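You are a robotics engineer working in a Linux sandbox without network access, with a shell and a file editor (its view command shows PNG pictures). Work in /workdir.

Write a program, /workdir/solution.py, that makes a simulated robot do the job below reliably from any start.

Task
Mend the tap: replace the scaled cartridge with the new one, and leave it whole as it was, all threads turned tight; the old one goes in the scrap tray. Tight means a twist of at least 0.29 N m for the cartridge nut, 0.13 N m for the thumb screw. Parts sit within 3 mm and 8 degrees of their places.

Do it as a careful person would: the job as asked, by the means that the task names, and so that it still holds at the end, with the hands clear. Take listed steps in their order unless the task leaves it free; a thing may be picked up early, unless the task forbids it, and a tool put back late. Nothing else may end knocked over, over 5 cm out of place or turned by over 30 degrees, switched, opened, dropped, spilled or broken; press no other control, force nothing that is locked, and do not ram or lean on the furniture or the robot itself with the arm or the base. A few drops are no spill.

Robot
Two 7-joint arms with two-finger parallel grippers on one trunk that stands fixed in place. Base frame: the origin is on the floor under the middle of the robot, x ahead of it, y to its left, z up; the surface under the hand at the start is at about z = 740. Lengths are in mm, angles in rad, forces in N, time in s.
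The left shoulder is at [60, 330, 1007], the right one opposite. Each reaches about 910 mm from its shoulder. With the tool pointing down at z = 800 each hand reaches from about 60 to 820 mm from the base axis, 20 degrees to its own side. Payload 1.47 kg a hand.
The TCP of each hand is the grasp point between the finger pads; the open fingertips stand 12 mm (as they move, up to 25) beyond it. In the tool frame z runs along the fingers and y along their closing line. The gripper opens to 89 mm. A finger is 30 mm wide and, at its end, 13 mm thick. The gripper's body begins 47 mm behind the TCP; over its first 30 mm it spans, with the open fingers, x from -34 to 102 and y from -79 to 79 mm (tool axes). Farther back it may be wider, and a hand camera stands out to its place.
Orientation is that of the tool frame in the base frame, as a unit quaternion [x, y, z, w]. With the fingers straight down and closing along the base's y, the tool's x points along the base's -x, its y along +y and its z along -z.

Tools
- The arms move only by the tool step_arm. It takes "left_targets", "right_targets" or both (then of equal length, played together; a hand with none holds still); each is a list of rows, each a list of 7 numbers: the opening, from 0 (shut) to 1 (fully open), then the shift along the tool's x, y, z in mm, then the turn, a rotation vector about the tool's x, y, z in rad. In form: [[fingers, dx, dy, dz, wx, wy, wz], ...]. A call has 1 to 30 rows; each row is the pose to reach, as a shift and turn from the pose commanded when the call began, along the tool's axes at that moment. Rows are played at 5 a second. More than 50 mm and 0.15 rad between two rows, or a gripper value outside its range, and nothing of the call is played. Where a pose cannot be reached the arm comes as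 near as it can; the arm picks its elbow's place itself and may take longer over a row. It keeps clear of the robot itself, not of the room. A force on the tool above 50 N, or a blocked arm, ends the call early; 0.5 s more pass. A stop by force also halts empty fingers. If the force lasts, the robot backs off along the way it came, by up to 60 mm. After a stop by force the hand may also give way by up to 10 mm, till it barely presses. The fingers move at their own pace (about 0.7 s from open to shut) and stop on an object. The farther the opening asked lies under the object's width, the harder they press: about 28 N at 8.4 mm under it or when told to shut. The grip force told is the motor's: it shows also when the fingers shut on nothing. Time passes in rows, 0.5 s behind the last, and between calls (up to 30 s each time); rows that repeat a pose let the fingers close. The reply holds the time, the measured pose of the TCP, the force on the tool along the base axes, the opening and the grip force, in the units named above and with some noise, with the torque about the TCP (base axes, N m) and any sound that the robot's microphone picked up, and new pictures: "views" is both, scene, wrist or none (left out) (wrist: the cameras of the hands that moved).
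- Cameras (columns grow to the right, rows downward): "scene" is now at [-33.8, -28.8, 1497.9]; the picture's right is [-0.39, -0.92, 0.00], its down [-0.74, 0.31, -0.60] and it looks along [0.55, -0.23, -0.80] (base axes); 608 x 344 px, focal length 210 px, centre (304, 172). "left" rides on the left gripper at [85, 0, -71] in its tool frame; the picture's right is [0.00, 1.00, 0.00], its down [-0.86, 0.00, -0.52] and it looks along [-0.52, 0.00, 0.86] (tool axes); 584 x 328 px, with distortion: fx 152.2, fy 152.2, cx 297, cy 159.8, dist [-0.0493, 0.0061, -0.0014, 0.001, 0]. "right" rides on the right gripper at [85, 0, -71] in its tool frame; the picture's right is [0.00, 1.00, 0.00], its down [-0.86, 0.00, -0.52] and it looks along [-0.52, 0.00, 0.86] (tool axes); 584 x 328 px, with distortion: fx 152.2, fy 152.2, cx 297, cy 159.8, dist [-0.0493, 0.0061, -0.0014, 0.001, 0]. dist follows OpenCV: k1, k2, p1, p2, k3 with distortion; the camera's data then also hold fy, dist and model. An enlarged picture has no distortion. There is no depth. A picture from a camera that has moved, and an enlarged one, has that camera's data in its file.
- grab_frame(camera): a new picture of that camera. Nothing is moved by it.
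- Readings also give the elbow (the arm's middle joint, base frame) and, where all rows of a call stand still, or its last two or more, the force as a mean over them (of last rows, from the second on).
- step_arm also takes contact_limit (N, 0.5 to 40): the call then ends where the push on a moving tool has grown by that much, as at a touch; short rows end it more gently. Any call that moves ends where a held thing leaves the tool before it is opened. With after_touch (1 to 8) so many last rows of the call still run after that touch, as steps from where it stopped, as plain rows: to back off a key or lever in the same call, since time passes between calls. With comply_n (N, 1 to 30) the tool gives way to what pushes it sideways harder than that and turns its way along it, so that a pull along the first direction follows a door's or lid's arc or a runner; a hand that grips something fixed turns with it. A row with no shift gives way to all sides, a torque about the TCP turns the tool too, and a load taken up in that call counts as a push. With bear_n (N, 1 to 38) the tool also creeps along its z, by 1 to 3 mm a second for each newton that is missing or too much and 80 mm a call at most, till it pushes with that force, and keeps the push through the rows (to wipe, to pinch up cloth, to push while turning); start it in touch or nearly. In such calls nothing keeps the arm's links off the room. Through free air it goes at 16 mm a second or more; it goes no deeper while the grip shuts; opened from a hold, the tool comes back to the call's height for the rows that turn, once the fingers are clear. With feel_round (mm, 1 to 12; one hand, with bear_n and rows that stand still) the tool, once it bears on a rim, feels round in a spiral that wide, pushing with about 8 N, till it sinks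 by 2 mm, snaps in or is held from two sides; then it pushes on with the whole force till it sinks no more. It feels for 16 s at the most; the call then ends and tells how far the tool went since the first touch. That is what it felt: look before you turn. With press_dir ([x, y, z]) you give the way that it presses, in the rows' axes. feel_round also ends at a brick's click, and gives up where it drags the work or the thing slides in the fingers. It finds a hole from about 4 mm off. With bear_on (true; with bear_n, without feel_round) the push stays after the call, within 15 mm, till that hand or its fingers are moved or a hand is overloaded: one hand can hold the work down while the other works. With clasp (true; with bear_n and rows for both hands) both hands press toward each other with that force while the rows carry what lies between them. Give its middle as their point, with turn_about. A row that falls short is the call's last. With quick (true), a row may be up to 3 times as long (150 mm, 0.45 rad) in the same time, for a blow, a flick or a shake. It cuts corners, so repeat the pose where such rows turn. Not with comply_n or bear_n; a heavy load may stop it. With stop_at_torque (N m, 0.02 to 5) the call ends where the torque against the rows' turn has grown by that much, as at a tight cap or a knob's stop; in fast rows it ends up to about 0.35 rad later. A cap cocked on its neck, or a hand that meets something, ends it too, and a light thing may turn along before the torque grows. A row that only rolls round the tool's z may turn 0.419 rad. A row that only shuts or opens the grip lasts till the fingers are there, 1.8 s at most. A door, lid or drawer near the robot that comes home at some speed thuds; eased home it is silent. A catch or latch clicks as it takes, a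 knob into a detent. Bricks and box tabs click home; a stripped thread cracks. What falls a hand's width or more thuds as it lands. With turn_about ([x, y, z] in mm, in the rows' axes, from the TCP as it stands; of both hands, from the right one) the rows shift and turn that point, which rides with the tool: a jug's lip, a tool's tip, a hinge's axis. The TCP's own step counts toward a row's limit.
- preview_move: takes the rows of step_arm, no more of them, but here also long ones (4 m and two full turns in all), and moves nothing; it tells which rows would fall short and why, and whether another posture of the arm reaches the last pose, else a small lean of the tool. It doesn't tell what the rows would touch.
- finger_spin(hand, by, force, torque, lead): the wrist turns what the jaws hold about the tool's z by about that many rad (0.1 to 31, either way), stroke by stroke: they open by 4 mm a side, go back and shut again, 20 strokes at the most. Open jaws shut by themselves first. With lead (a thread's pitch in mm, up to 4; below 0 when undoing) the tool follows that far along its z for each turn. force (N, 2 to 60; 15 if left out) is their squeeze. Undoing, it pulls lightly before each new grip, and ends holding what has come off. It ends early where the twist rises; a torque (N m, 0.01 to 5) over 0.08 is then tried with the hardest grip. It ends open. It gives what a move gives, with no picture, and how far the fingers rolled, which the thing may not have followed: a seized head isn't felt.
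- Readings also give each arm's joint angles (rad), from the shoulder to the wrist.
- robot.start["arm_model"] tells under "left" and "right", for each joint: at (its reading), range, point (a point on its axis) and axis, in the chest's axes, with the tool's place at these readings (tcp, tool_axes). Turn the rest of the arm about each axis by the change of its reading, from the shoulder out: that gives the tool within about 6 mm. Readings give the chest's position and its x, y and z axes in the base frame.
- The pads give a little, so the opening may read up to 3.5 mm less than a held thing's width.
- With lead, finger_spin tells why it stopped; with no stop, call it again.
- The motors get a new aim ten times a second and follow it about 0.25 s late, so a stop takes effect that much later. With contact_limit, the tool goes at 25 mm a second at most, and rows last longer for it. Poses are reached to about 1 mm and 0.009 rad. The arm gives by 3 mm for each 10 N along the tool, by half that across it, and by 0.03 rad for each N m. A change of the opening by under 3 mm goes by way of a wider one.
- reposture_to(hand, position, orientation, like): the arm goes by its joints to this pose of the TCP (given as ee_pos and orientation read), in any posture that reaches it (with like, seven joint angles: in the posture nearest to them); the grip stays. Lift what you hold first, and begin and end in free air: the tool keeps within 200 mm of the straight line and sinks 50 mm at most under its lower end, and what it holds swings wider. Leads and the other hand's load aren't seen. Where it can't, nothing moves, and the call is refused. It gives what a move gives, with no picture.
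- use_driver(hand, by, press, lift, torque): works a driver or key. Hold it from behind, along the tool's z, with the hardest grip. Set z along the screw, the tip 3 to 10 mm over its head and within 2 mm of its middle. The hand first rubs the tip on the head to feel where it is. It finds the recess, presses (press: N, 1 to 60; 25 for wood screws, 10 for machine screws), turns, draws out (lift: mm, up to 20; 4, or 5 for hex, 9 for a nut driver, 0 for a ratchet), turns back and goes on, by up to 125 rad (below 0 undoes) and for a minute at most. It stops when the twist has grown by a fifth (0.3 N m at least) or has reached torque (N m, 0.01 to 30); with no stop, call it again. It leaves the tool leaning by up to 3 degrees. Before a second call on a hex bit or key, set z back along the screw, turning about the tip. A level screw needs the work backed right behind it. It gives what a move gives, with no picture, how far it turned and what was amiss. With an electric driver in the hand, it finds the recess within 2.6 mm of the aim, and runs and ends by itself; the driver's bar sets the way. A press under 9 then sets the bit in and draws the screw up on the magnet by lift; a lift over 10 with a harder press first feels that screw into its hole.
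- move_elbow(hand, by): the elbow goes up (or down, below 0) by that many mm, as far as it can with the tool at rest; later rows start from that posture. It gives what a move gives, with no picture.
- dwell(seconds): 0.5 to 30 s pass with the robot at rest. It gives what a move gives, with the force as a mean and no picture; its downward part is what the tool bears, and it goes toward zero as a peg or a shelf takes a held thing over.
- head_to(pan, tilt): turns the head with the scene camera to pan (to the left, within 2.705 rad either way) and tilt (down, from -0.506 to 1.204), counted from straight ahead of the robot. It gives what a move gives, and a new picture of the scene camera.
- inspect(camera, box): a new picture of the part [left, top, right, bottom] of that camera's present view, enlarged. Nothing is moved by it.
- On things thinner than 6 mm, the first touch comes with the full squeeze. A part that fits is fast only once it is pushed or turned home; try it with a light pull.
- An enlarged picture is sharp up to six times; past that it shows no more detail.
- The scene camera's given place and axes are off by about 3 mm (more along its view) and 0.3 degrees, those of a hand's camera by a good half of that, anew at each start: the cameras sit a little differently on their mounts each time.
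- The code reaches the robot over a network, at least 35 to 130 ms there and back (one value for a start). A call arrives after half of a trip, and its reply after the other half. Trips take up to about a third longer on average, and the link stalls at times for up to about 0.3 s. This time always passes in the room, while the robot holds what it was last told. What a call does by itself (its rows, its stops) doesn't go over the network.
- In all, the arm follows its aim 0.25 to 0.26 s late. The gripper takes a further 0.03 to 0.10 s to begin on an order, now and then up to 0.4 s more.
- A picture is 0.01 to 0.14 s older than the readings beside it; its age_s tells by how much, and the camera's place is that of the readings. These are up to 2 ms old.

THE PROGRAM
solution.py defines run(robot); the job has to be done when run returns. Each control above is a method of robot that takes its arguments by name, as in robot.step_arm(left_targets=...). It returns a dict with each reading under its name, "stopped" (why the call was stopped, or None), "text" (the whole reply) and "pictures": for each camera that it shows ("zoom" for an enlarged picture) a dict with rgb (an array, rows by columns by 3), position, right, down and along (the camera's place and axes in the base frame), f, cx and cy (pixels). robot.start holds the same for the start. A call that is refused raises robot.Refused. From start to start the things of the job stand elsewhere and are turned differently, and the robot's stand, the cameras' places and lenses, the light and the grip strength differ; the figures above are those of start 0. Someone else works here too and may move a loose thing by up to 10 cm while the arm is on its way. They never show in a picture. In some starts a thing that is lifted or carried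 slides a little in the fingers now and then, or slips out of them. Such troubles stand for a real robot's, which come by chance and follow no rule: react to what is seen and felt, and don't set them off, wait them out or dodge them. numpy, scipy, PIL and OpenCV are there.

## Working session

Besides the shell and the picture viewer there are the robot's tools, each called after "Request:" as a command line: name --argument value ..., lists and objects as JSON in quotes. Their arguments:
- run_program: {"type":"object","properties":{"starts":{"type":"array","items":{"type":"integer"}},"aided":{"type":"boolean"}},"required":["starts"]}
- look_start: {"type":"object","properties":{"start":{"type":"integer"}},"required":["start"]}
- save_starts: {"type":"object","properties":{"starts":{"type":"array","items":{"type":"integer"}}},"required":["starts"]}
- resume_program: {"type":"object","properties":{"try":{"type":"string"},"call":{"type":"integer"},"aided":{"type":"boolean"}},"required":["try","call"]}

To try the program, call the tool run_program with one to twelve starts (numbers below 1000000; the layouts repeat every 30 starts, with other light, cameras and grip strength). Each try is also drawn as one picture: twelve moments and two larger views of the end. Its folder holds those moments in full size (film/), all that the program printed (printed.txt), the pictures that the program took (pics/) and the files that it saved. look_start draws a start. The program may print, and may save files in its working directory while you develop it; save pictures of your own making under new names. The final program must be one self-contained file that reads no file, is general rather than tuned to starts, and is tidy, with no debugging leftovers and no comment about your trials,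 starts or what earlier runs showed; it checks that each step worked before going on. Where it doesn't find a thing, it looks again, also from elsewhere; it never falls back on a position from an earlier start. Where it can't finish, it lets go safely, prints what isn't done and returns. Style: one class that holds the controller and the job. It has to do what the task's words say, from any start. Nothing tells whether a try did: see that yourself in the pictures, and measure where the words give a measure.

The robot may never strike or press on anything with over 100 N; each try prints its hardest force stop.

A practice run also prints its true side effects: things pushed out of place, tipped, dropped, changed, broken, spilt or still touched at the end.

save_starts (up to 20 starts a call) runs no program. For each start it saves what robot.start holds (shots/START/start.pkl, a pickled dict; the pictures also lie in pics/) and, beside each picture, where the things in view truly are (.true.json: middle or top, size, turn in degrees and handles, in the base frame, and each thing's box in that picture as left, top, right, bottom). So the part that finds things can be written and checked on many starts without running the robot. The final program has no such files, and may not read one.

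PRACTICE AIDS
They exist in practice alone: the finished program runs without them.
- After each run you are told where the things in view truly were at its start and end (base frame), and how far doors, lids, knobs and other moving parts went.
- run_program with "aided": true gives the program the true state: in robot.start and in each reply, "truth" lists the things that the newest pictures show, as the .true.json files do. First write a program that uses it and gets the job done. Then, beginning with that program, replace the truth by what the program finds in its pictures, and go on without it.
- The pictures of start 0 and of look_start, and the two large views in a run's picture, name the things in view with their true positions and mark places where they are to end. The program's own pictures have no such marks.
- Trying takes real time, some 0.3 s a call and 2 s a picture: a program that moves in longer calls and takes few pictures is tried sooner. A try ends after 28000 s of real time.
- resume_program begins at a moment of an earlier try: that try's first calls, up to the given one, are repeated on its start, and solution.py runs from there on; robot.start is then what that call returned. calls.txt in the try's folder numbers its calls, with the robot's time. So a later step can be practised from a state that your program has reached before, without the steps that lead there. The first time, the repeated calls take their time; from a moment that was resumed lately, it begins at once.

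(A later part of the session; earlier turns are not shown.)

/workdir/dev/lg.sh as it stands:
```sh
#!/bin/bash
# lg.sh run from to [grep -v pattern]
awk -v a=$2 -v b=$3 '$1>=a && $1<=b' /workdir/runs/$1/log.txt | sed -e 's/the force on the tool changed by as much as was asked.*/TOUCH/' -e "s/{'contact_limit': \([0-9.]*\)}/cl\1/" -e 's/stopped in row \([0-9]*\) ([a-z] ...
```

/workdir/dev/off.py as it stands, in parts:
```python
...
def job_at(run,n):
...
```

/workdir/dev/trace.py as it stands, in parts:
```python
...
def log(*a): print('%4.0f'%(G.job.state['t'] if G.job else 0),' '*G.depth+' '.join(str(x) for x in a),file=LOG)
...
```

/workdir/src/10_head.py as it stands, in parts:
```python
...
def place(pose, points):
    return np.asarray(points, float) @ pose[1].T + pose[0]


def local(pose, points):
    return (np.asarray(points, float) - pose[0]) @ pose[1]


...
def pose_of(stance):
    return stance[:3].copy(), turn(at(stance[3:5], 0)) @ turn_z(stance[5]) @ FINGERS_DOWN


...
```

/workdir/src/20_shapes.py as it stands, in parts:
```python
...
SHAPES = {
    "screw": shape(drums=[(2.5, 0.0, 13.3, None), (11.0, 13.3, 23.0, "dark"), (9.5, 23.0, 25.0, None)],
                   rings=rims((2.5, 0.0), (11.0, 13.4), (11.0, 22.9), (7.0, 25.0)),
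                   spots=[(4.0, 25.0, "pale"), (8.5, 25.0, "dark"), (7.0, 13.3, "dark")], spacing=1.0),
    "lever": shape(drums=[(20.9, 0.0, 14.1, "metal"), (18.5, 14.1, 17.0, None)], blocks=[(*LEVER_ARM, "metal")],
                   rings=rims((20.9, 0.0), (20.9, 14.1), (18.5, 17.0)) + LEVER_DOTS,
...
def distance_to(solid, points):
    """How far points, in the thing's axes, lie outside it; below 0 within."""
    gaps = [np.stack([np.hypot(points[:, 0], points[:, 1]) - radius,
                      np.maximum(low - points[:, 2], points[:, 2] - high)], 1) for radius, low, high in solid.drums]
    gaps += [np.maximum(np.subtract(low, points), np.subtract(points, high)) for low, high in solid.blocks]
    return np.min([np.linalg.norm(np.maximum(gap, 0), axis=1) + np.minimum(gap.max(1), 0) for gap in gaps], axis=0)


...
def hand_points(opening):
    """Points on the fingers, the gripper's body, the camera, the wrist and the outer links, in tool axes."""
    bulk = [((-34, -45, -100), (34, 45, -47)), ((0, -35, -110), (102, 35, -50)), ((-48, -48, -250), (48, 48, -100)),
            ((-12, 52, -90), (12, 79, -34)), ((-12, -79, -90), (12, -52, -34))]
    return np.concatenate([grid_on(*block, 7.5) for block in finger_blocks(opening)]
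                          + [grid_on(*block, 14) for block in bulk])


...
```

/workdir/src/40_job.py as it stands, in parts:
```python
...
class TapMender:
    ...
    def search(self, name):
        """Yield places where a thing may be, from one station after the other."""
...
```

```bash
cd /workdir; grep -n -A60 DROP runs/034_start102/log.txt | cut -c1-230 | head -90
```

```text
125: 165  DROP screw from [489.1 -11.  853.6] to [489.0, -11.0, 752.0] tilt 0 tap [596.9 -50.1 739.3] rel [107.8 -39.2  12.7]
126- 165 ! set_aside RuntimeError('the thumb screw slipped out of the fingers')
127- 165 > make_safe l
128- 166  . 1 l [489.6 -11.1 894.4] t0.00 y3.19 [ 1.1  0.4 -0.5  1.8  0.2  1.   0.6] F [-0.7, -0.6, 0.3] Mz 0.02 w 43.6 0.0   
129- 168  . 4 l [488.8 -11.8 935.9] t0.00 y3.19 [ 1.2  0.3 -0.6  1.8  0.2  1.1  0.6] F [0.2, 0.0, 0.0] Mz -0.02 w 43.6 0.2   
130- 168 > set_aside l screw
131- 168  > locate l screw
132- 168   > watch_tap l
133- 170    . 12 l [ 595.9  -50.3 1008.6] t0.00 y2.53 [ 0.8  0.8 -0.4  0.8  0.3  1.6 -0.1] F [0.9, -0.8, -0.6] Mz 0.01 w 88.6 0.1   
134- 170    spot body [v24] 5 [([596.4 -49.9 739.3] ln0.00 x-3.14 z1.37) 0.67]  0.1s
135- 170    spot body [v24] 5 [([599.  -50.3 739.3] ln0.00 x-3.08 z2.93) 0.31]  0.1s
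136- 170    spot body [v24] 5 [([598.9 -53.9 739.3] ln0.00 x3.08 z-2.92) 0.32]  0.1s
137- 170    spot body [v24] 5 [([602.7 -55.8 739.3] ln0.00 x2.90 z-2.97) 0.18]  0.1s
138- 170   > examine l screw ([596.9 -50.1 869.9] ln0.00 x-3.14 z-3.09)
139- 173    . 6 l [597.6 -50.2 937.3] t0.00 y2.53 [ 0.9  0.7 -0.4  1.1  0.3  1.3 -0.1] F [0.6, 0.1, -0.3] Mz 0.02 w 88.6 0.1   
140- 173    spot screw [v25] 1 [([603.8 -47.4 869.9] ln0.00 x-3.14 z2.95) 0.16] ERR[114.8 -36.4 130.4] tilt 0/0 dyaw 24 age 0 0.2s
141- 173    spot screw [v25] 134 [([603.8 -40.9 871.7] ln0.99 x1.61 z1.63) 0.32] ERR[114.2 -19.5 126.6] tilt 56/0 dyaw -63 age 0 0.8s
142- 176    . 9 l [603.4 -31.  935.3] t0.00 y0.61 [ 0.7  0.7 -0.1  1.2  0.1  1.3 -2. ] F [-0.4, 0.5, 0.2] Mz 0.0 w 88.6 0.0   
143- 176    any screw [v26 v25] [([604.7 -38.4 868.2] ln0.99 x2.17 z1.63) 0.19] ERR[115.1 -17.  123.1] tilt 56/0 dyaw -31 age 0 3.0s
144- 176   < examine [([604.7 -38.4 868.2] ln0.99 x2.17 z1.63) 0.19] ERR[115.1 -17.  123.1] tilt 56/0 dyaw -31 age 0
145- 183   . 17 l [ 577.7  -29.4 1039.8] t0.00 y3.14 [ 0.9  0.6 -0.5  1.   0.3  1.6  0.5] F [0.4, -0.5, -0.5] Mz 0.03 w 88.6 0.0   
146- 183   spot screw [v28] 67 [([488.4 -11.4 739.3] ln0.02 x0.00 z0.23) 0.72] ERR[-0.4 -0.3 -0.2] tilt 1/0 dyaw -155 age 0 0.6s
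147- 183   spot screw [v29] 67 [([490.9 -12.4 739.5] ln0.16 x0.79 z2.68) 0.46] ERR[ 0.2 -0.5 -0.2] tilt 8/0 dyaw -110 age 0 0.6s
148- 183   spot screw [v30] 67 [([599.7 -51.3 765.2] ln1.57 x-0.64 z-0.64) 0.30] ERR[120.7 -47.7  13.2] tilt 89/0 dyaw 167 age 0 0.6s
149- 183   > examine l screw ([488.4 -11.4 739.3] ln0.02 x0.00 z0.23)
150- 190    . 19 l [487.7  -9.9 846.9] t0.00 y5.07 [ 1.3  0.5 -0.7  1.9  0.4  0.9  2.3] F [-0.1, 0.1, 0.3] Mz -0.04 w 88.6 0.0   
151- 190    spot screw [v31] 1 [([488.9 -11.2 739.4] ln0.01 x0.00 z0.28) 0.79] ERR[ 0.1 -0.1 -0.1] tilt 0/0 dyaw -155 age 0 0.2s
152- 190    spot screw [v31] 67 [([489.3 -11.2 739.4] ln0.01 x0.00 z2.42) 0.80] ERR[ 0.3 -0.1 -0.1] tilt 0/0 dyaw -155 age 0 0.5s
153- 194    . 13 l [489.6 -11.5 905.6] t0.00 y3.12 [ 1.1  0.3 -0.5  1.8  0.2  1.   0.5] F [0.9, 0.5, -0.1] Mz 0.03 w 88.6 0.1   
154- 194    any screw [v32 v31] [([489.1 -11.2 739.2] ln0.00 x2.83 z-0.56) 0.66] ERR[ 0.2 -0.3 -0.3] tilt 0/0 dyaw 6 age 0 3.5s
155- 194   < examine [([489.2 -11.3 739.2] ln0.00 x2.83 z-1.05) 0.66] ERR[ 0.2 -0.3 -0.3] tilt 0/0 dyaw 6 age 0
156- 194  < locate ([489.2 -11.3 739.2] ln0.00 x2.83 z-1.05) ERR[ 0.2 -0.3 -0.3] tilt 0/0 dyaw 6 age 0
157- 194  > pick_up l screw ([489.2 -11.3 739.2] ln0.00 x2.83 z-1.05)
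158- 202   . 15 l [489.2 -12.2 797.3] t0.00 y5.21 [ 1.3  0.6 -0.7  1.9  0.5  0.8  2.4] F [0.0, -0.2, 0.2] Mz 0.03 w 38.0 0.1   
159- 203   . 3 l [489.7 -12.6 794.8] t0.01 y5.21 [ 1.3  0.6 -0.7  1.9  0.5  0.8  2.4] F [-0.2, 0.9, 1.1] Mz 0.0 w 38.0 0.0 {'contact_limit': 5} stopped in row 3 (left hand): the force on the tool changed by as much as was asked; t
160- 204   . 1 l [489.4 -11.6 797. ] t0.00 y5.22 [ 1.3  0.6 -0.7  1.9  0.5  0.8  2.4] F [-0.5, 0.1, 0.0] Mz 0.02 w 38.0 0.0   
161- 205   . 1 l [489.2 -11.4 797. ] t0.00 y5.21 [ 1.3  0.6 -0.7  1.9  0.5  0.8  2.4] F [-0.1, 0.0, 0.4] Mz 0.04 w 0.0 21.8   
162- 205  ! pick_up RuntimeError('the fingers did not close on the thumb screw')
163- 205 ! set_aside RuntimeError('the fingers did not close on the thumb screw')
164- 205 > make_safe l
165- 206  . 1 l [489.2 -11.4 796.9] t0.00 y5.21 [ 1.3  0.6 -0.7  1.9  0.5  0.8  2.4] F [-0.1, 0.3, -0.3] Mz 0.02 w 30.0 0.0   
166- 208  . 4 l [489.2 -11.1 835.9] t0.00 y5.22 [ 1.3  0.5 -0.7  1.9  0.4  0.9  2.5] F [-0.2, 0.6, 0.1] Mz 0.03 w 30.0 0.0   
167- 208 > set_aside l screw
168- 208  > locate l screw
169- 208   > examine l screw ([489.2 -11.3 739.2] ln0.00 x2.83 z-1.05)
170- 209    . 3 l [489.8 -11.1 846.4] t0.00 y5.21 [ 1.3  0.5 -0.7  1.9  0.4  0.9  2.5] F [0.6, -0.5, -0.2] Mz -0.02 w 88.9 0.1   
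171- 209    spot screw [v33] 1 [([489.5 -11.1 739.3] ln0.00 x2.83 z1.77) 0.79] ERR[ 0.5 -0.1 -0.2] tilt 0/0 dyaw 6 age 0 0.3s
172- 209   < examine [([489.5 -11.1 739.3] ln0.00 x2.83 z1.77) 0.79] ERR[ 0.5 -0.1 -0.2] tilt 0/0 dyaw 6 age 0
173- 209  < locate ([489.5 -11.1 739.3] ln0.00 x2.83 z1.77) ERR[ 0.5 -0.1 -0.2] tilt 0/0 dyaw 6 age 0
174- 209  > pick_up l screw ([489.5 -11.1 739.3] ln0.00 x2.83 z1.77)
175- 211   . 6 l [489.5 -11.7 796.8] t0.00 y5.22 [ 1.3  0.6 -0.7  1.9  0.5  0.8  2.4] F [0.8, -0.9, -0.3] Mz 0.0 w 37.6 0.0   
176- 212   . 3 l [489.5 -11.9 794.7] t0.01 y5.21 [ 1.3  0.6 -0.6  1.9  0.5  0.8  2.4] F [0.1, 0.5, 0.5] Mz -0.02 w 37.6 0.1 {'contact_limit': 5} stopped in row 3 (left hand): the force on the tool changed by as much as was asked; 
177- 213   . 1 l [490.3 -10.5 797.4] t0.01 y5.21 [ 1.3  0.6 -0.7  1.9  0.5  0.8  2.4] F [-0.3, 0.1, -0.3] Mz 0.0 w 37.6 0.0   
178- 214   . 1 l [489.3 -11.2 797.3] t0.01 y5.21 [ 1.3  0.6 -0.6  1.9  0.5  0.8  2.4] F [-0.5, -0.1, -0.5] Mz -0.04 w 0.0 23.0   
179- 214  ! pick_up RuntimeError('the fingers did not close on the thumb screw')
180- 214 ! set_aside RuntimeError('the fingers did not close on the thumb screw')
181- 214 > make_safe l
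182- 215  . 1 l [489.3 -11.2 797.3] t0.01 y5.21 [ 1.3  0.6 -0.6  1.9  0.5  0.8  2.4] F [0.5, 0.4, -0.6] Mz 0.02 w 30.0 0.1   
183- 217  . 4 l [488.8 -10.7 837.1] t0.01 y5.21 [ 1.3  0.5 -0.7  1.9  0.4  0.9  2.5] F [-0.4, 0.1, -0.6] Mz -0.01 w 30.0 0.1   
184- 217 > set_aside l screw
185- 217  > locate l screw
```

```bash
cd /workdir; cat src/20_shapes.py; cat dev/off.py; cat dev/lab.py
```

```text
# ---------------------------------------------------------------- shapes

def grid_on(low, high, spacing):
    """Points on the faces of a block."""
    lines = [np.linspace(a, b, max(2, int(np.ceil((b - a) / spacing)) + 1)) for a, b in zip(low, high)]
    points = np.stack(np.meshgrid(*lines), -1).reshape(-1, 3)
    return points[np.any(np.isclose(points, low) | np.isclose(points, high), axis=1)]


def circle(radius, z, spacing, least):
    angles = np.linspace(0, 2 * PI, max(least, int(2 * PI * radius / spacing)), endpoint=False)
    return np.array([level(angle) * radius + UP * z for angle in angles])


def shape(drums=(), blocks=(), rings=(), lines=(), spots=(), spacing=1.5, footprint=None, dullness=1.0):
    """Sample the edges and the coloured surfaces of a thing.

    drums: (radius, low, high, colour), about the axis; blocks: (low corner, high corner, colour);
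    rings: (x, y, z, radius); lines: (from, to); spots: (radius, z, colour), on level faces;
    footprint: a block that has the green mat about it; dullness: by how much its edges are fainter than most.
    """
    points, tangents, patches = [], [], []
    for x, y, z, radius in rings:
        ring = circle(radius, 0, spacing, 12)
        points += list(ring + [x, y, z])
        tangents += list(np.cross(UP, ring) / radius)
    for start, end in np.array(lines, float).reshape(-1, 2, 3):
        length = np.linalg.norm(end - start)
        count = max(2, int(length / spacing))
        points += [start + (end - start) * (i + 0.5) / count for i in range(count)]
        tangents += [(end - start) / length] * count
    for radius, low, high, colour in drums:
        heights = np.linspace(low, high, max(3, int((high - low) / 4) + 2))[1:-1]
        wall = circle(radius, 0, 4, 8)
        patches += [(wall + UP * z, wall / radius, colour) for z in heights]
    for low, high, colour in blocks:
        faces = grid_on(low, high, min(3 * spacing, np.sort(np.subtract(high, low))[1] / 3))
        normals = np.isclose(faces, high) * 1.0 - np.isclose(faces, low)
        flat = np.abs(normals).sum(1) == 1
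        patches.append((faces[flat], normals[flat], colour))
    patches += [(circle(radius, z, 4, 8), UP, colour) for radius, z, colour in spots]
    skin = [(point, normal, colour) for patch, normals, colour in patches if colour
            for point, normal in zip(*np.broadcast_arrays(patch, normals))]
    points, surround = np.array(points), np.zeros((0, 3))
    if footprint:
        surround = grid_on(at(footprint[0], 0) - [9, 9, 1], at(footprint[1], 0) + [9, 9, 1], 12)
        outside = np.any(np.abs(surround - np.clip(surround, *footprint)) > 8, axis=1)
        surround = surround[(surround[:, 2] > 0) & outside] - UP
    middle = (points.min(0) + points.max(0)) / 2
    extremes = np.concatenate([points, *(grid_on(low, high, 1e3) for low, high, _ in blocks)])
    return SimpleNamespace(
        drums=[drum[:3] for drum in drums], blocks=[block[:2] for block in blocks], spacing=spacing,
        points=points, tangents=np.array(tangents), middle=middle, size=np.linalg.norm(extremes - middle, axis=1).max(),
        skin=np.reshape([entry[0] for entry in skin], (-1, 3)), colours=np.array([entry[2] for entry in skin], str),
        normals=np.reshape([entry[1] for entry in skin], (-1, 3)), extremes=extremes, surround=surround,
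        dullness=dullness)


def rims(*pairs):
    return [(0, 0, z, radius) for radius, z in pairs]


def outline(low, high, z):
    corners = [(low[0], low[1], z), (high[0], low[1], z), (high[0], high[1], z), (low[0], high[1], z)]
    return [(corners[i - 1], corners[i]) for i in range(4)]


def frame(low, high):
    uprights = [((x, y, low[2]), (x, y, high[2])) for x in (low[0], high[0]) for y in (low[1], high[1])]
    return outline(low, high, low[2]) + outline(low, high, high[2]) + uprights


STEM = (-4.4, -4.4, 51.0), (4.4, 4.4, 66.0)
KEY = (17.0, -2.5, 18.0), (19.8, 2.5, 33.0)
LEVER_ARM = (19.0, -8.4, 9.0), (87.0, 8.4, 15.7)
LEVER_HOLE = (-4.8, -4.8), (4.8, 4.8)
LEVER_HOOKED = np.array([4.5, 0.0, 12.0]), turn_y(0.93)
LEVER_DOTS = [(33.9, y, 15.8, 2.0) for y in (-4.0, 4.0)]
PLATE = (-44.6, -69.6, 0.0), (74.5, 69.6, 15.0)
SPOUT = ((0.0, -11.0, 38.0), (60.0, 11.0, 68.5)), ((60.0, -11.0, 42.0), (115.0, 11.0, 78.0))
BOLTS = np.array([(x, y, 18.3) for x in (-31.4, 60.7) for y in (-56.0, 56.0)])
BOARD = (-110.0, -85.0, 0.0), (110.0, 85.0, 13.0)
TRAY = (-58.5, -48.5, 0.0), (58.5, 48.5, 30.0)
LEAFLET = (-3.0, -210.0, 0.0), (0.0, 210.0, 297.0)
LEAFLET_LEAN = 0.47
SOCKET_ON_BOARD = np.array([72.0, -37.6, 14.0])
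SCREW_IN_SOCKET = 2.0


def cartridge(body, trim, dullness):
    return shape(drums=[(17.0, 0.0, 7.0, trim), (17.0, 7.0, 37.3, body), (12.0, 37.3, 51.0, body)],
                 blocks=[(*STEM, trim), (*KEY, None)], lines=frame(*STEM),
                 rings=rims((17.0, 0.5), (17.0, 7.0), (16.8, 37.2), (12.0, 37.3), (11.7, 50.8), (2.6, 66.0)),
                 spots=[(14.5, 37.3, body), (9.0, 51.0, body)], dullness=dullness)


def tray():
    (x0, y0, _), (x1, y1, top) = TRAY
    walls = [((x0, y0, 0), (x1, y1, 4)), ((x0, y0, 0), (x0 + 2, y1, top)), ((x1 - 2, y0, 0), (x1, y1, top)),
             ((x0, y0, 0), (x1, y0 + 2, top)), ((x0, y1 - 2, 0), (x1, y1, top))]
    return shape(blocks=[(*wall, "red") for wall in walls], lines=outline(*TRAY, top) + outline(*TRAY, 0),
                 spacing=4.0)


SHAPES = {
    "screw": shape(drums=[(2.5, 0.0, 13.3, None), (11.0, 13.3, 23.0, "dark"), (9.5, 23.0, 25.0, None)],
                   rings=rims((2.5, 0.0), (11.0, 13.4), (11.0, 22.9), (7.0, 25.0)),
                   spots=[(4.0, 25.0, "pale"), (8.5, 25.0, "dark"), (7.0, 13.3, "dark")], spacing=1.0),
    "lever": shape(drums=[(20.9, 0.0, 14.1, "metal"), (18.5, 14.1, 17.0, None)], blocks=[(*LEVER_ARM, "metal")],
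                   rings=rims((20.9, 0.0), (20.9, 14.1), (18.5, 17.0)) + LEVER_DOTS,
                   lines=outline(*LEVER_HOLE, 17.0) + outline(*LEVER_HOLE, 0.0) + frame(*LEVER_ARM),
                   spots=[(14.0, 17.0, "metal"), (14.0, 0.0, "metal")]),
    "dome": shape(drums=[(25.0, 0.0, 29.6, "metal"), (20.3, 29.6, 34.2, None), (13.0, 34.2, 35.6, None)],
                  rings=rims((25.0, 0.0), (23.3, 0.0), (25.0, 29.6), (20.3, 34.2), (12.8, 35.6)),
                  spots=[(16.5, 35.2, "metal")]),
    "nut": shape(drums=[(22.7, 0.0, 21.0, None), (21.7, 21.0, 22.0, None)],
                 rings=rims((22.7, 0.2), (20.0, 0.0), (22.7, 21.0), (21.7, 22.0), (12.6, 22.0)),
                 spots=[(15.5, 22.0, "brass"), (19.0, 22.0, "brass")]),
    "new": cartridge("blue", "pale", 1.15),
    "old": cartridge("brass", "brass", 1.35),
    "socket": shape(drums=[(6.2, 0.0, 14.6, None)], rings=rims((6.2, 0.0), (6.2, 14.6), (3.2, 14.6)), spacing=0.7),
    "board": shape(blocks=[(*BOARD, "wood")], lines=frame(*BOARD), spacing=6.0, footprint=BOARD),
    "tray": tray(),
    "leaflet": shape(blocks=[(*LEAFLET, "pale")], lines=frame(*LEAFLET), spacing=10.0),
    "body": shape(drums=[(25.0, 15.0, 88.0, None), (20.0, 88.0, 101.0, None)],
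                  blocks=[(*PLATE, "metal"), *((*block, None) for block in SPOUT)],
                  rings=[(*bolt, 5.6) for bolt in BOLTS], lines=frame(*PLATE), spacing=2.5, footprint=PLATE),
}
STEM_SHAPE = shape(blocks=[(*STEM, None)], lines=frame(*STEM), spacing=0.7)
KEY_SHAPE = shape(blocks=[(*KEY, "pale")], lines=frame(*KEY), spacing=0.7)
TOP_MARKS = {"lever": shape(rings=LEVER_DOTS, spacing=0.7), "dome": shape(rings=rims((12.8, 35.6))),
             "nut": shape(rings=rims((12.6, 22.0)))}


def distance_to(solid, points):
    """How far points, in the thing's axes, lie outside it; below 0 within."""
    gaps = [np.stack([np.hypot(points[:, 0], points[:, 1]) - radius,
                      np.maximum(low - points[:, 2], points[:, 2] - high)], 1) for radius, low, high in solid.drums]
    gaps += [np.maximum(np.subtract(low, points), np.subtract(points, high)) for low, high in solid.blocks]
    return np.min([np.linalg.norm(np.maximum(gap, 0), axis=1) + np.minimum(gap.max(1), 0) for gap in gaps], axis=0)


def finger_blocks(opening):
    """The fingers and their links as blocks in tool axes."""
    half, tip, blocks = opening / 2, tip_depth(opening), []
    for near, far, low, high in ((half, half + 14, tip - 45, tip), (half + 2, half + 22, tip - 45, tip - 14),
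                                 (half + 2, half + 34, -75, tip - 32)):
        blocks += [((-15, near, low), (15, far, high)), ((-15, -far, low), (15, -near, high))]
    return blocks


@lru_cache(maxsize=None)
def hand_points(opening):
    """Points on the fingers, the gripper's body, the camera, the wrist and the outer links, in tool axes."""
    bulk = [((-34, -45, -100), (34, 45, -47)), ((0, -35, -110), (102, 35, -50)), ((-48, -48, -250), (48, 48, -100)),
            ((-12, 52, -90), (12, 79, -34)), ((-12, -79, -90), (12, -52, -34))]
    return np.concatenate([grid_on(*block, 7.5) for block in finger_blocks(opening)]
                          + [grid_on(*block, 14) for block in bulk])


def resting(name, point, axes):
    """The pose of a thing, turned to these axes, that rests on a level surface with its middle over a point."""
    solid = SHAPES[name]
    return at(point - axes[:, 2] * solid.middle[2], point[2] - (solid.points @ axes[2]).min()), axes


def ways_to_rest(name, point):
    """A thing's poses at a point: standing, leaning, lying and upside down, each turned all ways."""
    if name in ("board", "tray"):
        turns = [turn_z(yaw) for yaw in np.arange(0, PI, 0.1)]
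    elif name == "lever":
        turns = [turn_z(yaw) @ turn_y(dip) @ turn([roll * PI / 4, 0, 0]) for yaw in np.arange(40) * PI / 20
                 for roll, dip in enumerate((0.1, 0.18, 0.14, 0.12, 0.0, 0.12, 0.14, 0.18))]
    else:
        turns = [np.eye(3), turn_z(PI / 4), turn_y(PI)]
        turns += [turn_z(yaw) @ turn_y(slant) for slant, count in ((0.5, 10), (1.05, 20), (PI / 2, 20), (2.3, 14))
                  for yaw in np.arange(count) * 2 * PI / count]
    return [resting(name, point, axes) for axes in turns]


def middle_of(name, pose):
    return place(pose, UP * SHAPES[name].middle[2])


exec(open('/workdir/dev/lab.py').read())
exec(open('/workdir/src/40_job.py').read())
import pickle
def job_at(run,n):
    s=int(run.split('start')[1])%30
    R=SimpleNamespace(start=pickle.load(open(f'/workdir/shots/{s}/start.pkl','rb')))
    job=TapMender(R); d=json.load(open(f'/workdir/runs/{run}/v{n:03d}.json')); job.hand=d['hand']
    job.poses={k:(np.array(p),np.array(r)) for k,(p,r) in d['poses'].items()}; job.table=job.poses['body'][0][2]
    job.held=d['held']; job.grasp=d['grasp'] and tuple(np.array(x) for x in d['grasp']); job.mounts[job.hand]=np.array(d['mount'])
    job.state[job.hand+'_ee_pos']=d['tcp']; job.state[job.hand+'_orientation']=d['quat']; job.state[job.hand+'_width']=d['width']
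    job.aims[job.hand]=job.stance_for(job.tool())
    return job
def view(run,n): return load(f'/workdir/runs/{run}/v{n:03d}')
def fits(run): return [json.loads(l) for l in open(f'/workdir/runs/{run}/fits.jsonl')]
def P(f): return np.array(f['p']),np.array(f['R'])
import json,glob,os,sys
for f in sorted(glob.glob('/workdir/src/[1-3]*.py')): exec(open(f).read())
def load(path,mount=np.zeros(6)):
    path=path[:-4] if path.endswith('.png') else path
    d=json.load(open(path+'.json')); d['rgb']=cv2.imread(path+'.png')[:,:,::-1].copy()
    T=(np.array(d['tcp']),Rotation.from_quat(d['quat']).as_matrix())
    mount=np.array(d['mount']) if 'mount' in d else np.r_[local(T,d['position'])+mount[:3],mount[3:]]
    import re,pickle
    m=re.search(r'start(\d+)',path); f=m and f'/workdir/shots/{m[1]}/start.pkl'
    bal=np.array(d['balance']) if 'balance' in d else balance_of(pickle.load(open(f,'rb'))['pictures'][d['hand']]) if m and os.path.exists(f) and not os.environ.get('NOBAL') else np.ones(3)
    v=make_view(d,T,d['width'],mount,bal)
    v.truth={t['name']:t for t in d.get('truth') or []}; v.path=path; return v
def draw(v,things,sc=2,crop=None,rot=True):
    im=cv2.resize(v.picture['rgb'][:,:,::-1],None,fx=sc,fy=sc,interpolation=cv2.INTER_CUBIC); allp=[]
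    for i,(s,p) in enumerate(things):
        pts,n=contour(v,s,p,things[:i]+things[i+1:]); px=(project(v,place(p,pts))+0.5)*sc-0.5; allp+=list(px)
        for q in px: cv2.circle(im,(int(q[0]*16),int(q[1]*16)),10,(255,0,255),-1,cv2.LINE_AA,4)
    if crop and allp:
        c=np.mean(allp,0).astype(int); x0=int(np.clip(c[0]-crop[0]//2,0,max(0,im.shape[1]-crop[0]))); y0=int(np.clip(c[1]-crop[1]//2,0,max(0,im.shape[0]-crop[1]))); im=im[y0:y0+crop[1],x0:x0+crop[0]]
    return im[::-1,::-1].copy() if rot else im
def sheet(ims,cols,out='/workdir/pics/a.png',labels=None):
    H=max(i.shape[0] for i in ims);W=max(i.shape[1] for i in ims); rows=-(-len(ims)//cols); M=np.zeros((H*rows,W*cols,3),np.uint8)
    for k,i in enumerate(ims):
        i=i.copy()
        if labels: cv2.putText(i,str(labels[k]),(3,14),0,0.45,(0,255,255),1)
        M[k//cols*H:k//cols*H+i.shape[0],k%cols*W:k%cols*W+i.shape[1]]=i
    cv2.imwrite(out,M)
np.set_printoptions(precision=2,suppress=True,linewidth=170)
```

View /workdir/runs/034_start102/film.png

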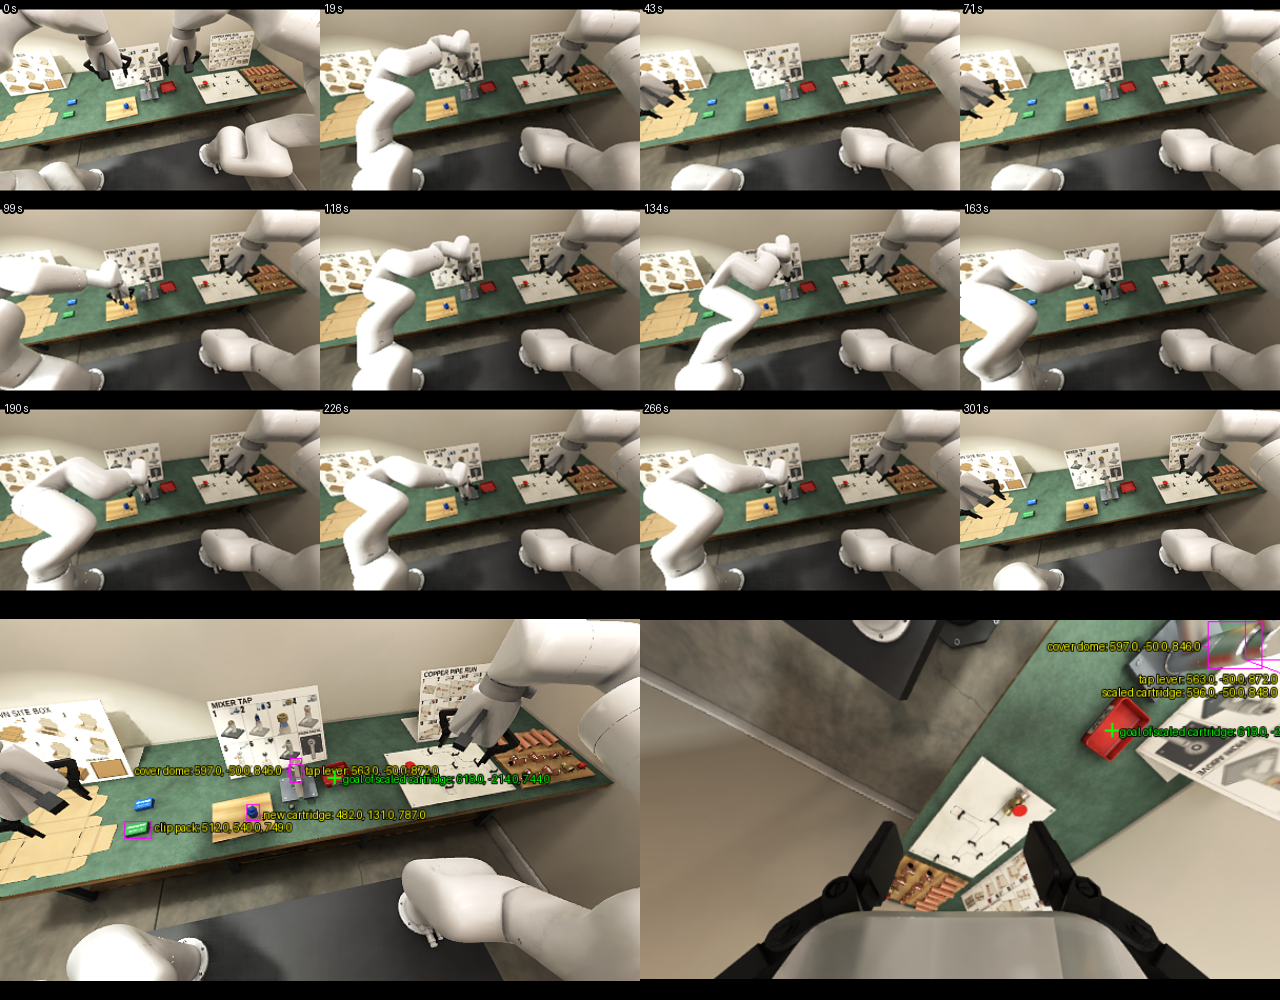

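```bash
cd /workdir; cat > /tmp/a.py <<'E'
exec(open('/workdir/dev/off.py').read())
job=job_at('034_start102',33)
print({k:v[0] for k,v in job.poses.items()})
tool=pose_of(np.array([489.6,-12.3,794.7,0,0,5.21]))
pts=hand_points(38); W=place(tool,pts)
for n,p in job.poses.items():
    d=distance_to(SHAPES[n],local(p,W)); i=d.argmin(); print(n,d.min().round(1),pts[i])
    E=place(p,SHAPES[n].extremes)
for n in('lever',):
    print(local(tool,place(job.poses[n],[[87,8.4,15.7],[87,-8.4,15.7],[50,-8.4,15.7],[20,-10,15]])))
print(local(tool,place(job.poses['body'],[[115,11,78],[115,-11,78],[60,-11,78]])))
E
python3 /tmp/a.py; dev/lg.sh 034_start102 217 301 | grep -E ' \. |nudge' | grep -E 'TOUCH|nudge' | head -20
```

```text
{'body': array([596.87, -50.11, 739.27]), 'lever': array([596.87, -50.11, 864.27]), 'dome': array([596.87, -50.11, 827.27]), 'nut': array([596.87, -50.11, 831.27]), 'old': array([596.87, -50.11, 814.27]), 'leaflet': array([712.73,   9.1 , 740.  ]), 'tray': array([ 616.92, -212.57,  739.28]), 'board': array([490.42, 169.35, 739.25]), 'socket': array([457.41,  95.34, 753.25]), 'new': array([481.71, 129.51, 752.54]), 'screw': array([489.19, -11.28, 739.18])}
body 5.0 [-15.   -19.   -20.64]
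lever 3.1 [-34.     6.43 -86.75]
dome 34.3 [-34.    45.   -60.25]
nut 36.6 [-34.  45. -47.]
old 41.6 [-34.  45. -47.]
leaflet 171.4 [-12.  79. -34.]
tray 149.4 [-34.    -6.43 -47.  ]
board 47.3 [15.   33.   24.36]
socket 76.9 [102.  21. -50.]
new 40.6 [102.  35. -50.]
screw 11.2 [ 0.   19.   24.36]
[[-50.38  -4.28 -85.27]
 [-35.6    3.72 -85.27]
 [-53.23  36.25 -85.27]
 [-66.11  63.39 -84.57]]
[[-39.33 -30.14 -22.57]
 [-19.98 -19.67 -22.57]
 [-46.18  28.7  -22.57]]
 218 > nudge l screw ([489.2 -11.1 739.4] ln0.00 x2.83 z1.83)
 226 . 4 l [519.7 -11.8 802.9] t0.00 y1.57 [0.7 0.5 -0.1 1.8 0.1 0.8 -1. ] F [-0.9, -0.1, 0.4] Mz 0.03 w 0.1 23.4 cl3 r2 TOUCH
 239 . 3 l [488.6 -11.5 794.1] t0.01 y5.09 [1.1 0.5 -0.5 1.9 0.4 0.8 2.4] F [0.7, 0.6, 1.2] Mz 0.0 w 38.3 0.1 cl5 r3 TOUCH
 248 . 3 l [490.1 -10.8 794.2] t0.01 y5.09 [1.1 0.5 -0.5 1.9 0.3 0.8 2.4] F [-1.3, 0.9, 1.4] Mz 0.03 w 37.8 0.2 cl5 r3 TOUCH
 254 > nudge l screw ([489.4 -11.3 739.6] ln0.00 x2.83 z2.11)
 259 . 5 l [519.3 -11.3 802.9] t0.00 y4.72 [1. 0.6 -0.4 1.8 0.3 0.8 2. ] F [-0.5, -0.7, 0.3] Mz -0.02 w 0.1 20.8 cl3 r3 TOUCH
 270 . 3 l [489.2 -11.4 794. ] t0.01 y4.97 [1.1 0.5 -0.4 1.9 0.3 0.8 2.3] F [-0.4, 0.2, 1.0] Mz -0.04 w 38.0 0.2 cl5 r3 TOUCH
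 279 . 3 l [489.8 -11.6 793.5] t0.01 y4.97 [1. 0.5 -0.4 1.9 0.3 0.8 2.3] F [-1.3, -0.4, 1.9] Mz -0.05 w 37.8 0.0 cl5 r3 TOUCH
 285 > nudge l screw ([489.4 -10.9 739.7] ln0.01 x2.83 z1.88)
 290 . 5 l [518.7 -3.3 796.6] t0.00 y4.97 [1. 0.6 -0.4 1.8 0.3 0.8 2.3] F [-0.4, 0.8, 0.6] Mz -0.02 w 0.0 20.1 cl3 r4 TOUCH
```

```bash
cd /workdir; grep -n slipped runs/034_start99/log.txt | head -3 | cut -c1-120; W=170 dev/lg.sh 034_start99 325 450 'spot\|examine' | head -90
```

```text
341: 350 ! put_on RuntimeError('the new cartridge slipped out of the fingers')
393: 401  ! insert RuntimeError('the new cartridge slipped out of the fingers')
394: 401 ! put_on RuntimeError('the new cartridge slipped out of the fingers')
 325 . 5 r [569.6 -233.7 844.2] t0.01 y-0.72 [0.3 0.3 -0.1 2. 0.1 0.8 -2.3] F [-0.2, 0.0, -0.2] Mz 0.0 w 48.8 0.0 
 325 > locate r old
 327 . 3 r [567.4 -232.8 851.6] t0.00 y-0.72 [0.3 0.3 -0.1 2. 0.1 0.8 -2.3] F [-0.6, 0.1, 0.3] Mz 0.01 w 88.8 0.2 
 327 < locate ([568.4 -233.2 744.1] ln0.00 x3.03 z0.91) ERR[-0.1 -0. 0.1] t0/0 dyaw 0
 327 > put_on r new
 327 > watch_tap r
 331 . 18 r [330.2 -440.3 1100.7] t0.00 y-0.94 [0.1 -0.7 -0.3 2.2 -0.2 1.6 -2.3] F [-0.5, 0.7, -0.6] Mz 0.0 w 88.8 0.0 
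 336 . 20 l [498.5 0.2 1010.7] t0.00 y2.50 [1.1 0.3 -0.5 1.6 0.1 1.3 -0.1] F [0.2, 1.0, 0.4] Mz -0.02 w 88.8 0.1 
 336 > locate l new
 340 . 17 l [389.7 301.2 862.7] t0.01 y1.41 [1. -0.5 -0.9 2.7 -0.5 0.9 -1.2] F [0.1, 0.5, -0.2] Mz -0.01 w 88.8 0.1 
 340 key [([388.9 300.5 754.4] ln0.00 x-1.69 z-1.54) 0.78] ERR[-0.3 -0.1 0.4] t0/0 dyaw 3
 340 < locate ([388.9 300.5 754.4] ln0.00 x-1.69 z-1.54) ERR[-0.3 -0.1 0.4] t0/0 dyaw 3
 340 > pick_up l new ([388.9 300.5 754.4] ln0.00 x-1.69 z-1.54)
 342 . 3 l [390.1 301.2 853.5] t0.00 y1.45 [1. -0.5 -1. 2.7 -0.5 0.8 -1.2] F [0.4, -1.0, 0.0] Mz 0.05 w 49.9 0.0 
 345 . 11 l [389.8 300.8 802.8] t0.00 y1.45 [1.1 -0.3 -1.1 2.7 -0.5 0.6 -1.3] F [-0.2, -0.4, 0.6] Mz 0.01 w 49.9 0.0 cl5 
 346 . 1 l [389.8 300.6 802.9] t0.00 y1.45 [1.1 -0.3 -1.1 2.7 -0.5 0.6 -1.3] F [0.8, -1.1, 0.6] Mz -0.01 w 34.6 28.1 
 346 > way_out l ([389.1 300.4 805.3] ln3.14 x-1.69 z1.48)
 346 > lift l
 347 . 3 l [390. 300.7 817.6] t0.00 y1.45 [1.1 -0.3 -1.1 2.7 -0.5 0.7 -1.2] F [0.6, -0.5, -1.7] Mz 0.02 w 34.6 28.1 cl35 
 350 . 20 l [391.5 270.9 890.1] t0.01 y1.45 [1. -0.5 -0.8 2.6 -0.5 1. -1.1] F [-0.6, -1.1, 0.3] Mz -0.01 w 0.0 20.0 r8 the held thing left the tool; the commanded pose is
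 350 ! put_on RuntimeError('the new cartridge slipped out of the fingers')
 350 > make_safe l
 352 . 1 l [392.2 273.4 890.1] t0.00 y1.46 [1. -0.5 -0.8 2.6 -0.5 1. -1.1] F [0.2, 0.0, 0.5] Mz 0.0 w 29.8 0.1 
 353 . 5 l [391.4 273. 930.5] t0.00 y1.46 [1. -0.6 -0.8 2.5 -0.5 1.1 -1.1] F [0.4, 0.3, 0.9] Mz 0.02 w 29.8 0.1 
 353 > put_on l new
 353 > watch_tap l
 357 . 15 l [498.5 1.6 1010.5] t0.00 y2.50 [1.1 0.3 -0.5 1.6 0.1 1.3 -0.1] F [0.0, 0.7, -0.4] Mz 0.05 w 88.8 0.1 
 357 > locate l new
 357 > watch_tap l
 358 . 2 l [498.3 1.6 1010.4] t0.00 y2.50 [1.1 0.3 -0.5 1.6 0.1 1.3 -0.1] F [0.4, 0.5, 0.1] Mz 0.0 w 88.8 0.1 
 362 . 12 l [497.9 1.4 925.2] t0.00 y0.01 [0.9 0.3 -0.3 1.8 0.1 1.1 -2.6] F [-0.1, 0.6, -0.8] Mz 0.01 w 88.8 0.0 
 368 . 18 l [367.2 300.8 1119.2] t0.00 y0.75 [0.7 -0.6 -0.4 2.1 -0.2 1.6 -2. ] F [-0.2, 0.7, 0.2] Mz -0.02 w 88.8 0.1 
 375 . 17 l [387.4 302.7 862.5] t0.00 y3.12 [0.1 -0.3 -0.1 2.7 -0. 0.8 0.1] F [0.2, 0.8, 0.4] Mz -0.03 w 88.8 0.1 
 379 . 9 l [388.3 300.9 862. ] t0.00 y5.00 [-0.1 -0.3 0.2 2.7 0.1 0.8 1.9] F [-0.2, -0.3, 0.3] Mz 0.01 w 88.8 0.1 
 379 any new [v53 v52] [([389.1 300.2 754.1] ln0.00 x-0.08 z-1.37) 0.51] ERR[1.6 1. 0.1] t0/0 dyaw 91 4.5s
 379 key [([389.1 300.2 754.1] ln0.00 x-1.68 z-1.74) 0.32] ERR[-0.1 -0.3 0.1] t0/0 dyaw 0
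 387 . 13 l [388.6 300.6 862. ] t0.00 y1.11 [0.5 -0.3 -0.4 2.7 -0.2 0.8 -1.8] F [1.0, 0.0, -0.1] Mz 0.02 w 88.8 0.0 
 387 key [([389.1 300.2 754.1] ln0.00 x-1.66 z-2.12) 0.32] ERR[-0. -0.3 0.1] t0/0 dyaw 1
 389 . 3 l [389. 300.4 862.2] t0.00 y0.45 [0.6 -0.3 -0.5 2.7 -0.2 0.8 -2.4] F [0.3, -0.4, -0.2] Mz 0.02 w 88.8 0.1 
 389 key [([389.1 300.2 754.1] ln0.00 x-1.67 z-2.66) 0.37] ERR[-0.1 -0.3 0.1] t0/0 dyaw 0
 389 < locate ([389.1 300.2 754.1] ln0.00 x-1.67 z-2.66) ERR[-0.1 -0.3 0.1] t0/0 dyaw 0
 389 > pick_up l new ([389.1 300.2 754.1] ln0.00 x-1.67 z-2.66)
 392 . 5 l [388.4 300.5 852.6] t0.00 y1.48 [0.4 -0.3 -0.3 2.7 -0.1 0.7 -1.5] F [0.6, 0.3, -0.3] Mz 0.0 w 50.0 0.1 
 395 . 11 l [389.3 300.4 801.9] t0.00 y1.47 [0.4 -0.1 -0.3 2.7 -0.1 0.5 -1.5] F [0.7, 0.2, 0.7] Mz -0.01 w 50.0 0.0 cl5 
 397 . 1 l [389.1 300.4 801.8] t0.00 y1.47 [0.4 -0.1 -0.3 2.7 -0.1 0.5 -1.5] F [0.2, -0.3, -0.2] Mz -0.02 w 34.4 27.6 
 397 > way_out l ([389.1 300.2 804.8] ln3.14 x-1.67 z1.84)
 397 > lift l
 398 . 3 l [389.1 300.8 816.9] t0.00 y1.47 [0.4 -0.2 -0.3 2.7 -0.1 0.6 -1.5] F [-0.1, -0.9, -1.4] Mz 0.01 w 34.4 27.5 cl35 
 398 > insert l new
 401 . 22 l [401.2 266. 914. ] t0.00 y1.26 [0.5 -0.4 -0.3 2.6 -0.1 0.9 -1.6] F [0.1, 0.2, 0.0] Mz 0.01 w 0.0 21.9 r11 the held thing left the tool; the commanded pose is 
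 401 ! insert RuntimeError('the new cartridge slipped out of the fingers')
 401 ! put_on RuntimeError('the new cartridge slipped out of the fingers')
 401 > make_safe l
 402 . 1 l [400.9 266.9 913.9] t0.00 y1.26 [0.5 -0.4 -0.3 2.6 -0.1 0.9 -1.6] F [0.1, 0.1, -0.2] Mz 0.02 w 29.9 0.1 {'heard': 'thud'}
 403 . 4 l [400.8 266.8 953.9] t0.00 y1.26 [0.5 -0.4 -0.3 2.5 -0.1 1.1 -1.6] F [0.7, -0.4, -0.1] Mz 0.03 w 29.9 0.1 
 403 > put_on l new
 403 > watch_tap l
 407 . 16 l [497.9 1. 1010. ] t0.00 y2.50 [0.6 0.2 0. 1.6 -0. 1.3 0. ] F [-0.4, 1.0, -0.8] Mz -0.01 w 88.9 0.0 
 407 > locate l new
 407 > watch_tap l
 409 . 3 l [496.8 0.2 1010.1] t0.00 y2.50 [0.6 0.2 0. 1.6 -0. 1.3 0. ] F [0.1, -0.6, 0.2] Mz -0.02 w 88.9 0.0 
 412 . 12 l [497.1 0.4 925.1] t0.00 y0.00 [0.4 0.3 0.2 1.8 -0.1 1.1 -2.4] F [-0.5, -0.6, -0.5] Mz 0.02 w 88.9 0.0 
 418 . 18 l [366.7 300.8 1121. ] t0.00 y0.75 [0.1 -0.6 -0. 2.1 -0. 1.6 -2.3] F [-0.1, 0.4, 0.6] Mz -0.02 w 88.9 0.0 
 425 . 19 l [512.4 569.6 849.3] t0.00 y1.03 [-0.1 0.3 -0.4 2. 0.1 0.8 -2.7] F [0.3, -0.7, 1.0] Mz -0.01 w 88.9 0.1 
 429 . 11 l [515.5 595.6 842.5] t0.01 y3.02 [0.1 0.4 -0.7 2. 0.4 0.9 -0.9] F [-0.6, 0.2, -1.4] Mz 0.01 w 88.9 0.0 
 429 any new [v63 v62] [([521.8 553.1 755.8] ln1.67 x-2.67 z1.63) 0.22] ERR[464.7 313.7 734. ] t95/90 dyaw -18 3.6s
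 439 . 30 l [359.1 58.7 1149.8] t0.00 y0.00 [0.8 -0.2 -0.1 1.7 -0. 1.6 -2.4] F [0.9, -0.5, -0.1] Mz 0.0 w 88.9 0.0 
 440 . 1 l [359.3 59. 1150.1] t0.00 y0.00 [0.8 -0.2 -0.1 1.7 -0. 1.6 -2.4] F [-1.0, 0.4, 0.9] Mz -0.02 w 88.9 0.1 
 448 . 30 l [518.5 581.7 1086.3] t0.00 y6.28 [0.6 0.5 -1.4 1.5 0.5 1.6 2.3] F [-0.2, -0.2, 0.8] Mz -0.02 w 88.9 0.0 
 450 . 8 l [519.4 580.4 841.8] t0.00 y6.28 [0.5 0.7 -1.2 1.9 0.8 1.1 2.1] F [0.5, -0.5, 0.9] Mz -0.02 w 88.9 0.0 
 450 > unwind l
```

```bash
cd /workdir; cat > dev/slips.py <<'E'
import glob,re,numpy as np
for f in sorted(glob.glob('/workdir/runs/0[23]*/log.txt')):
    L=open(f).read().split('\n'); tap=None
    for i,l in enumerate(L):
        m=re.search(r'< calibrate None \(\[\s*([-\d.]+)\s+([-\d.]+)',l)
        if m: tap=np.array([float(m[1]),float(m[2])])
        if 'left the tool' in l and ' . ' in l:
            p=re.search(r' ([lr]) \[\s*([-\d.]+)\s+([-\d.]+)\s+([-\d.]+)\]',l); row=re.search(r'row (\d+)',l); n=re.search(r'\. (\d+)',l)
            nm=next((re.search(r"the ([a-z ]+) slipped",x) for x in L[i:i+4] if 'slipped' in x),None)
            if not nm: continue
            key=nm[1].split()[-1]; key={'cartridge':nm[1].split()[0]}.get(key,key)
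            q=next((re.search(r'< locate \(\[\s*([-\d.]+)\s+([-\d.]+)\s+([-\d.]+)\] ln([\d.]+)',x) or 'LOST' for x in L[i:] if '< locate' in x or '! locate' in x),'?')
            P=np.array([float(p[k]) for k in(2,3,4)])
            print(f.split('/')[3],key,'z%.0f'%(P[2]-740),'rel',(P[:2]-tap).round() if tap is not None else '', 'row',row and row[1],'/',n and n[1], q if isinstance(q,str) else 'moved %.0f ln %s z%.0f'%(np.hypot(float(q[1])-P[0],float(q[2])-P[1]),q[4],float(q[3])-740))
E
python3 dev/slips.py
```

```text
029_start1001 new z168 rel [-98. 388.] row 18 / 30 moved 12 ln 1.57 z18
030_start61 old z173 rel [  15. -118.] row 8 / 16 moved 90 ln 1.59 z19
030_start65 lever z161 rel [ -31. -134.] row 11 / 15 moved 131 ln 3.14 z16
030_start65 screw z79 rel [-82. 225.] row 10 / 16 moved 2 ln 0.00 z17
030_start66 screw z205 rel [-30.  32.] row 26 / 29 moved 78 ln 3.09 z25
030_start67 dome z190 rel [-165.   46.] row 9 / 21 LOST
030_start70 screw z152 rel [-51. 170.] row 14 / 17 moved 2 ln 0.00 z17
031_start76 screw z69 rel [-31. 186.] row 3 / 7 LOST
031_start76 lever z192 rel [ -28. -116.] row 8 / 10 moved 52 ln 0.09 z1
031_start78 nut z77 rel [-165.  -60.] row 23 / 23 moved 1 ln 0.00 z0
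031_start80 lever z178 rel [-2. -0.] row 5 / 5 moved 3 ln 0.17 z133Traceback (most recent call last):
  File "/workdir/dev/slips.py", line 13, in <module>
    P=np.array([float(p[k]) for k in(2,3,4)])
                      ~^^^
TypeError: 'NoneType' object is not subscriptable
```

```bash
cd /workdir; sed -i 's/if not nm: continue/if not nm or not p: continue/' dev/slips.py; sed -i 's/(\[-\\d.\]+)\\s+(\[-\\d.\]+)\\s+(\[-\\d.\]+)\\\]/([-\\d.]+)\\s+([-\\d.]+)\\s+([-\\d.]+)\\s*\\]/g' dev/slips.py; sed -i "s#0\[23\]\*#0*#" dev/slips.py;  python3 dev/slips.py
```

```text
019_start1 screw z191 rel [-39. 149.] row 19 / 27 moved 191 ln 3.13 z25
019_start4 new z158 rel [ 33. 158.] row 20 / 26 moved 152 ln 1.63 z23
019_start4 new z117 rel [-171. -148.] row 7 / 7 moved 41 ln 1.56 z16
029_start1001 new z168 rel [-98. 388.] row 18 / 30 moved 12 ln 1.57 z18
030_start61 old z173 rel [  15. -118.] row 8 / 16 moved 90 ln 1.59 z19
030_start65 lever z161 rel [ -31. -134.] row 11 / 15 moved 131 ln 3.14 z16
030_start65 screw z79 rel [-82. 225.] row 10 / 16 moved 2 ln 0.00 z17
030_start66 screw z205 rel [-30.  32.] row 26 / 29 moved 78 ln 3.09 z25
030_start67 dome z190 rel [-165.   46.] row 9 / 21 LOST
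030_start70 screw z152 rel [-51. 170.] row 14 / 17 moved 2 ln 0.00 z17
031_start76 screw z69 rel [-31. 186.] row 3 / 7 moved 0 ln 0.00 z17
031_start76 lever z192 rel [ -28. -116.] row 8 / 10 moved 52 ln 0.09 z1
031_start78 nut z77 rel [-165.  -60.] row 23 / 23 moved 1 ln 0.00 z0
031_start80 lever z178 rel [-2. -0.] row 5 / 5 moved 3 ln 0.17 z133
031_start80 screw z205 rel [-105.  109.] row 21 / 28 moved 106 ln 1.52 z10
032_start2002 nut z184 rel [-166.  -61.] row 11 / 24 LOST
032_start2003 new z174 rel [-89. 282.] row 21 / 30 moved 73 ln 0.00 z0
032_start2008 nut z78 rel [-164.  -59.] row 2 / 11 moved 15 ln 0.00 z2
032_start2008 new z173 rel [-48. 152.] row 15 / 22 moved 120 ln 0.00 z0
032_start2009 nut z73 rel [-165.  -61.] row 7 / 25 moved 1 ln 0.00 z-1
033_start85 dome z52 rel [-151. -194.] row 6 / 6 moved 43 ln 1.58 z26
033_start90 new z172 rel [  7. 236.] row 8 / 18 moved 136 ln 1.58 z17
033_start91 nut z64 rel [-97. -98.] row 5 / 30 moved 17 ln 0.00 z0
033_start94 new z170 rel [-193.  180.] row 14 / 26 moved 2 ln 0.00 z0
034_start104 nut z194 rel [-42. 427.] row 29 / 30 moved 94 ln 3.12 z35
034_start104 nut z92 rel [-68. 284.] row 13 / 23 moved 35 ln 0.00 z12
034_start104 new z179 rel [166. 291.] row 8 / 30 moved 3 ln 0.00 z-1
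034_start104 nut z182 rel [-41. 307.] row 10 / 28 moved 1 ln 3.13 z36
034_start104 nut z94 rel [-185.  -61.] row 16 / 25 moved 159 ln 0.00 z-0
034_start98 screw z89 rel [-122.  203.] row 7 / 24 moved 0 ln 0.00 z16
034_start99 new z150 rel [-106.  271.] row 8 / 20 moved 29 ln 0.00 z14
034_start99 new z174 rel [-96. 266.] row 11 / 22 LOST
```

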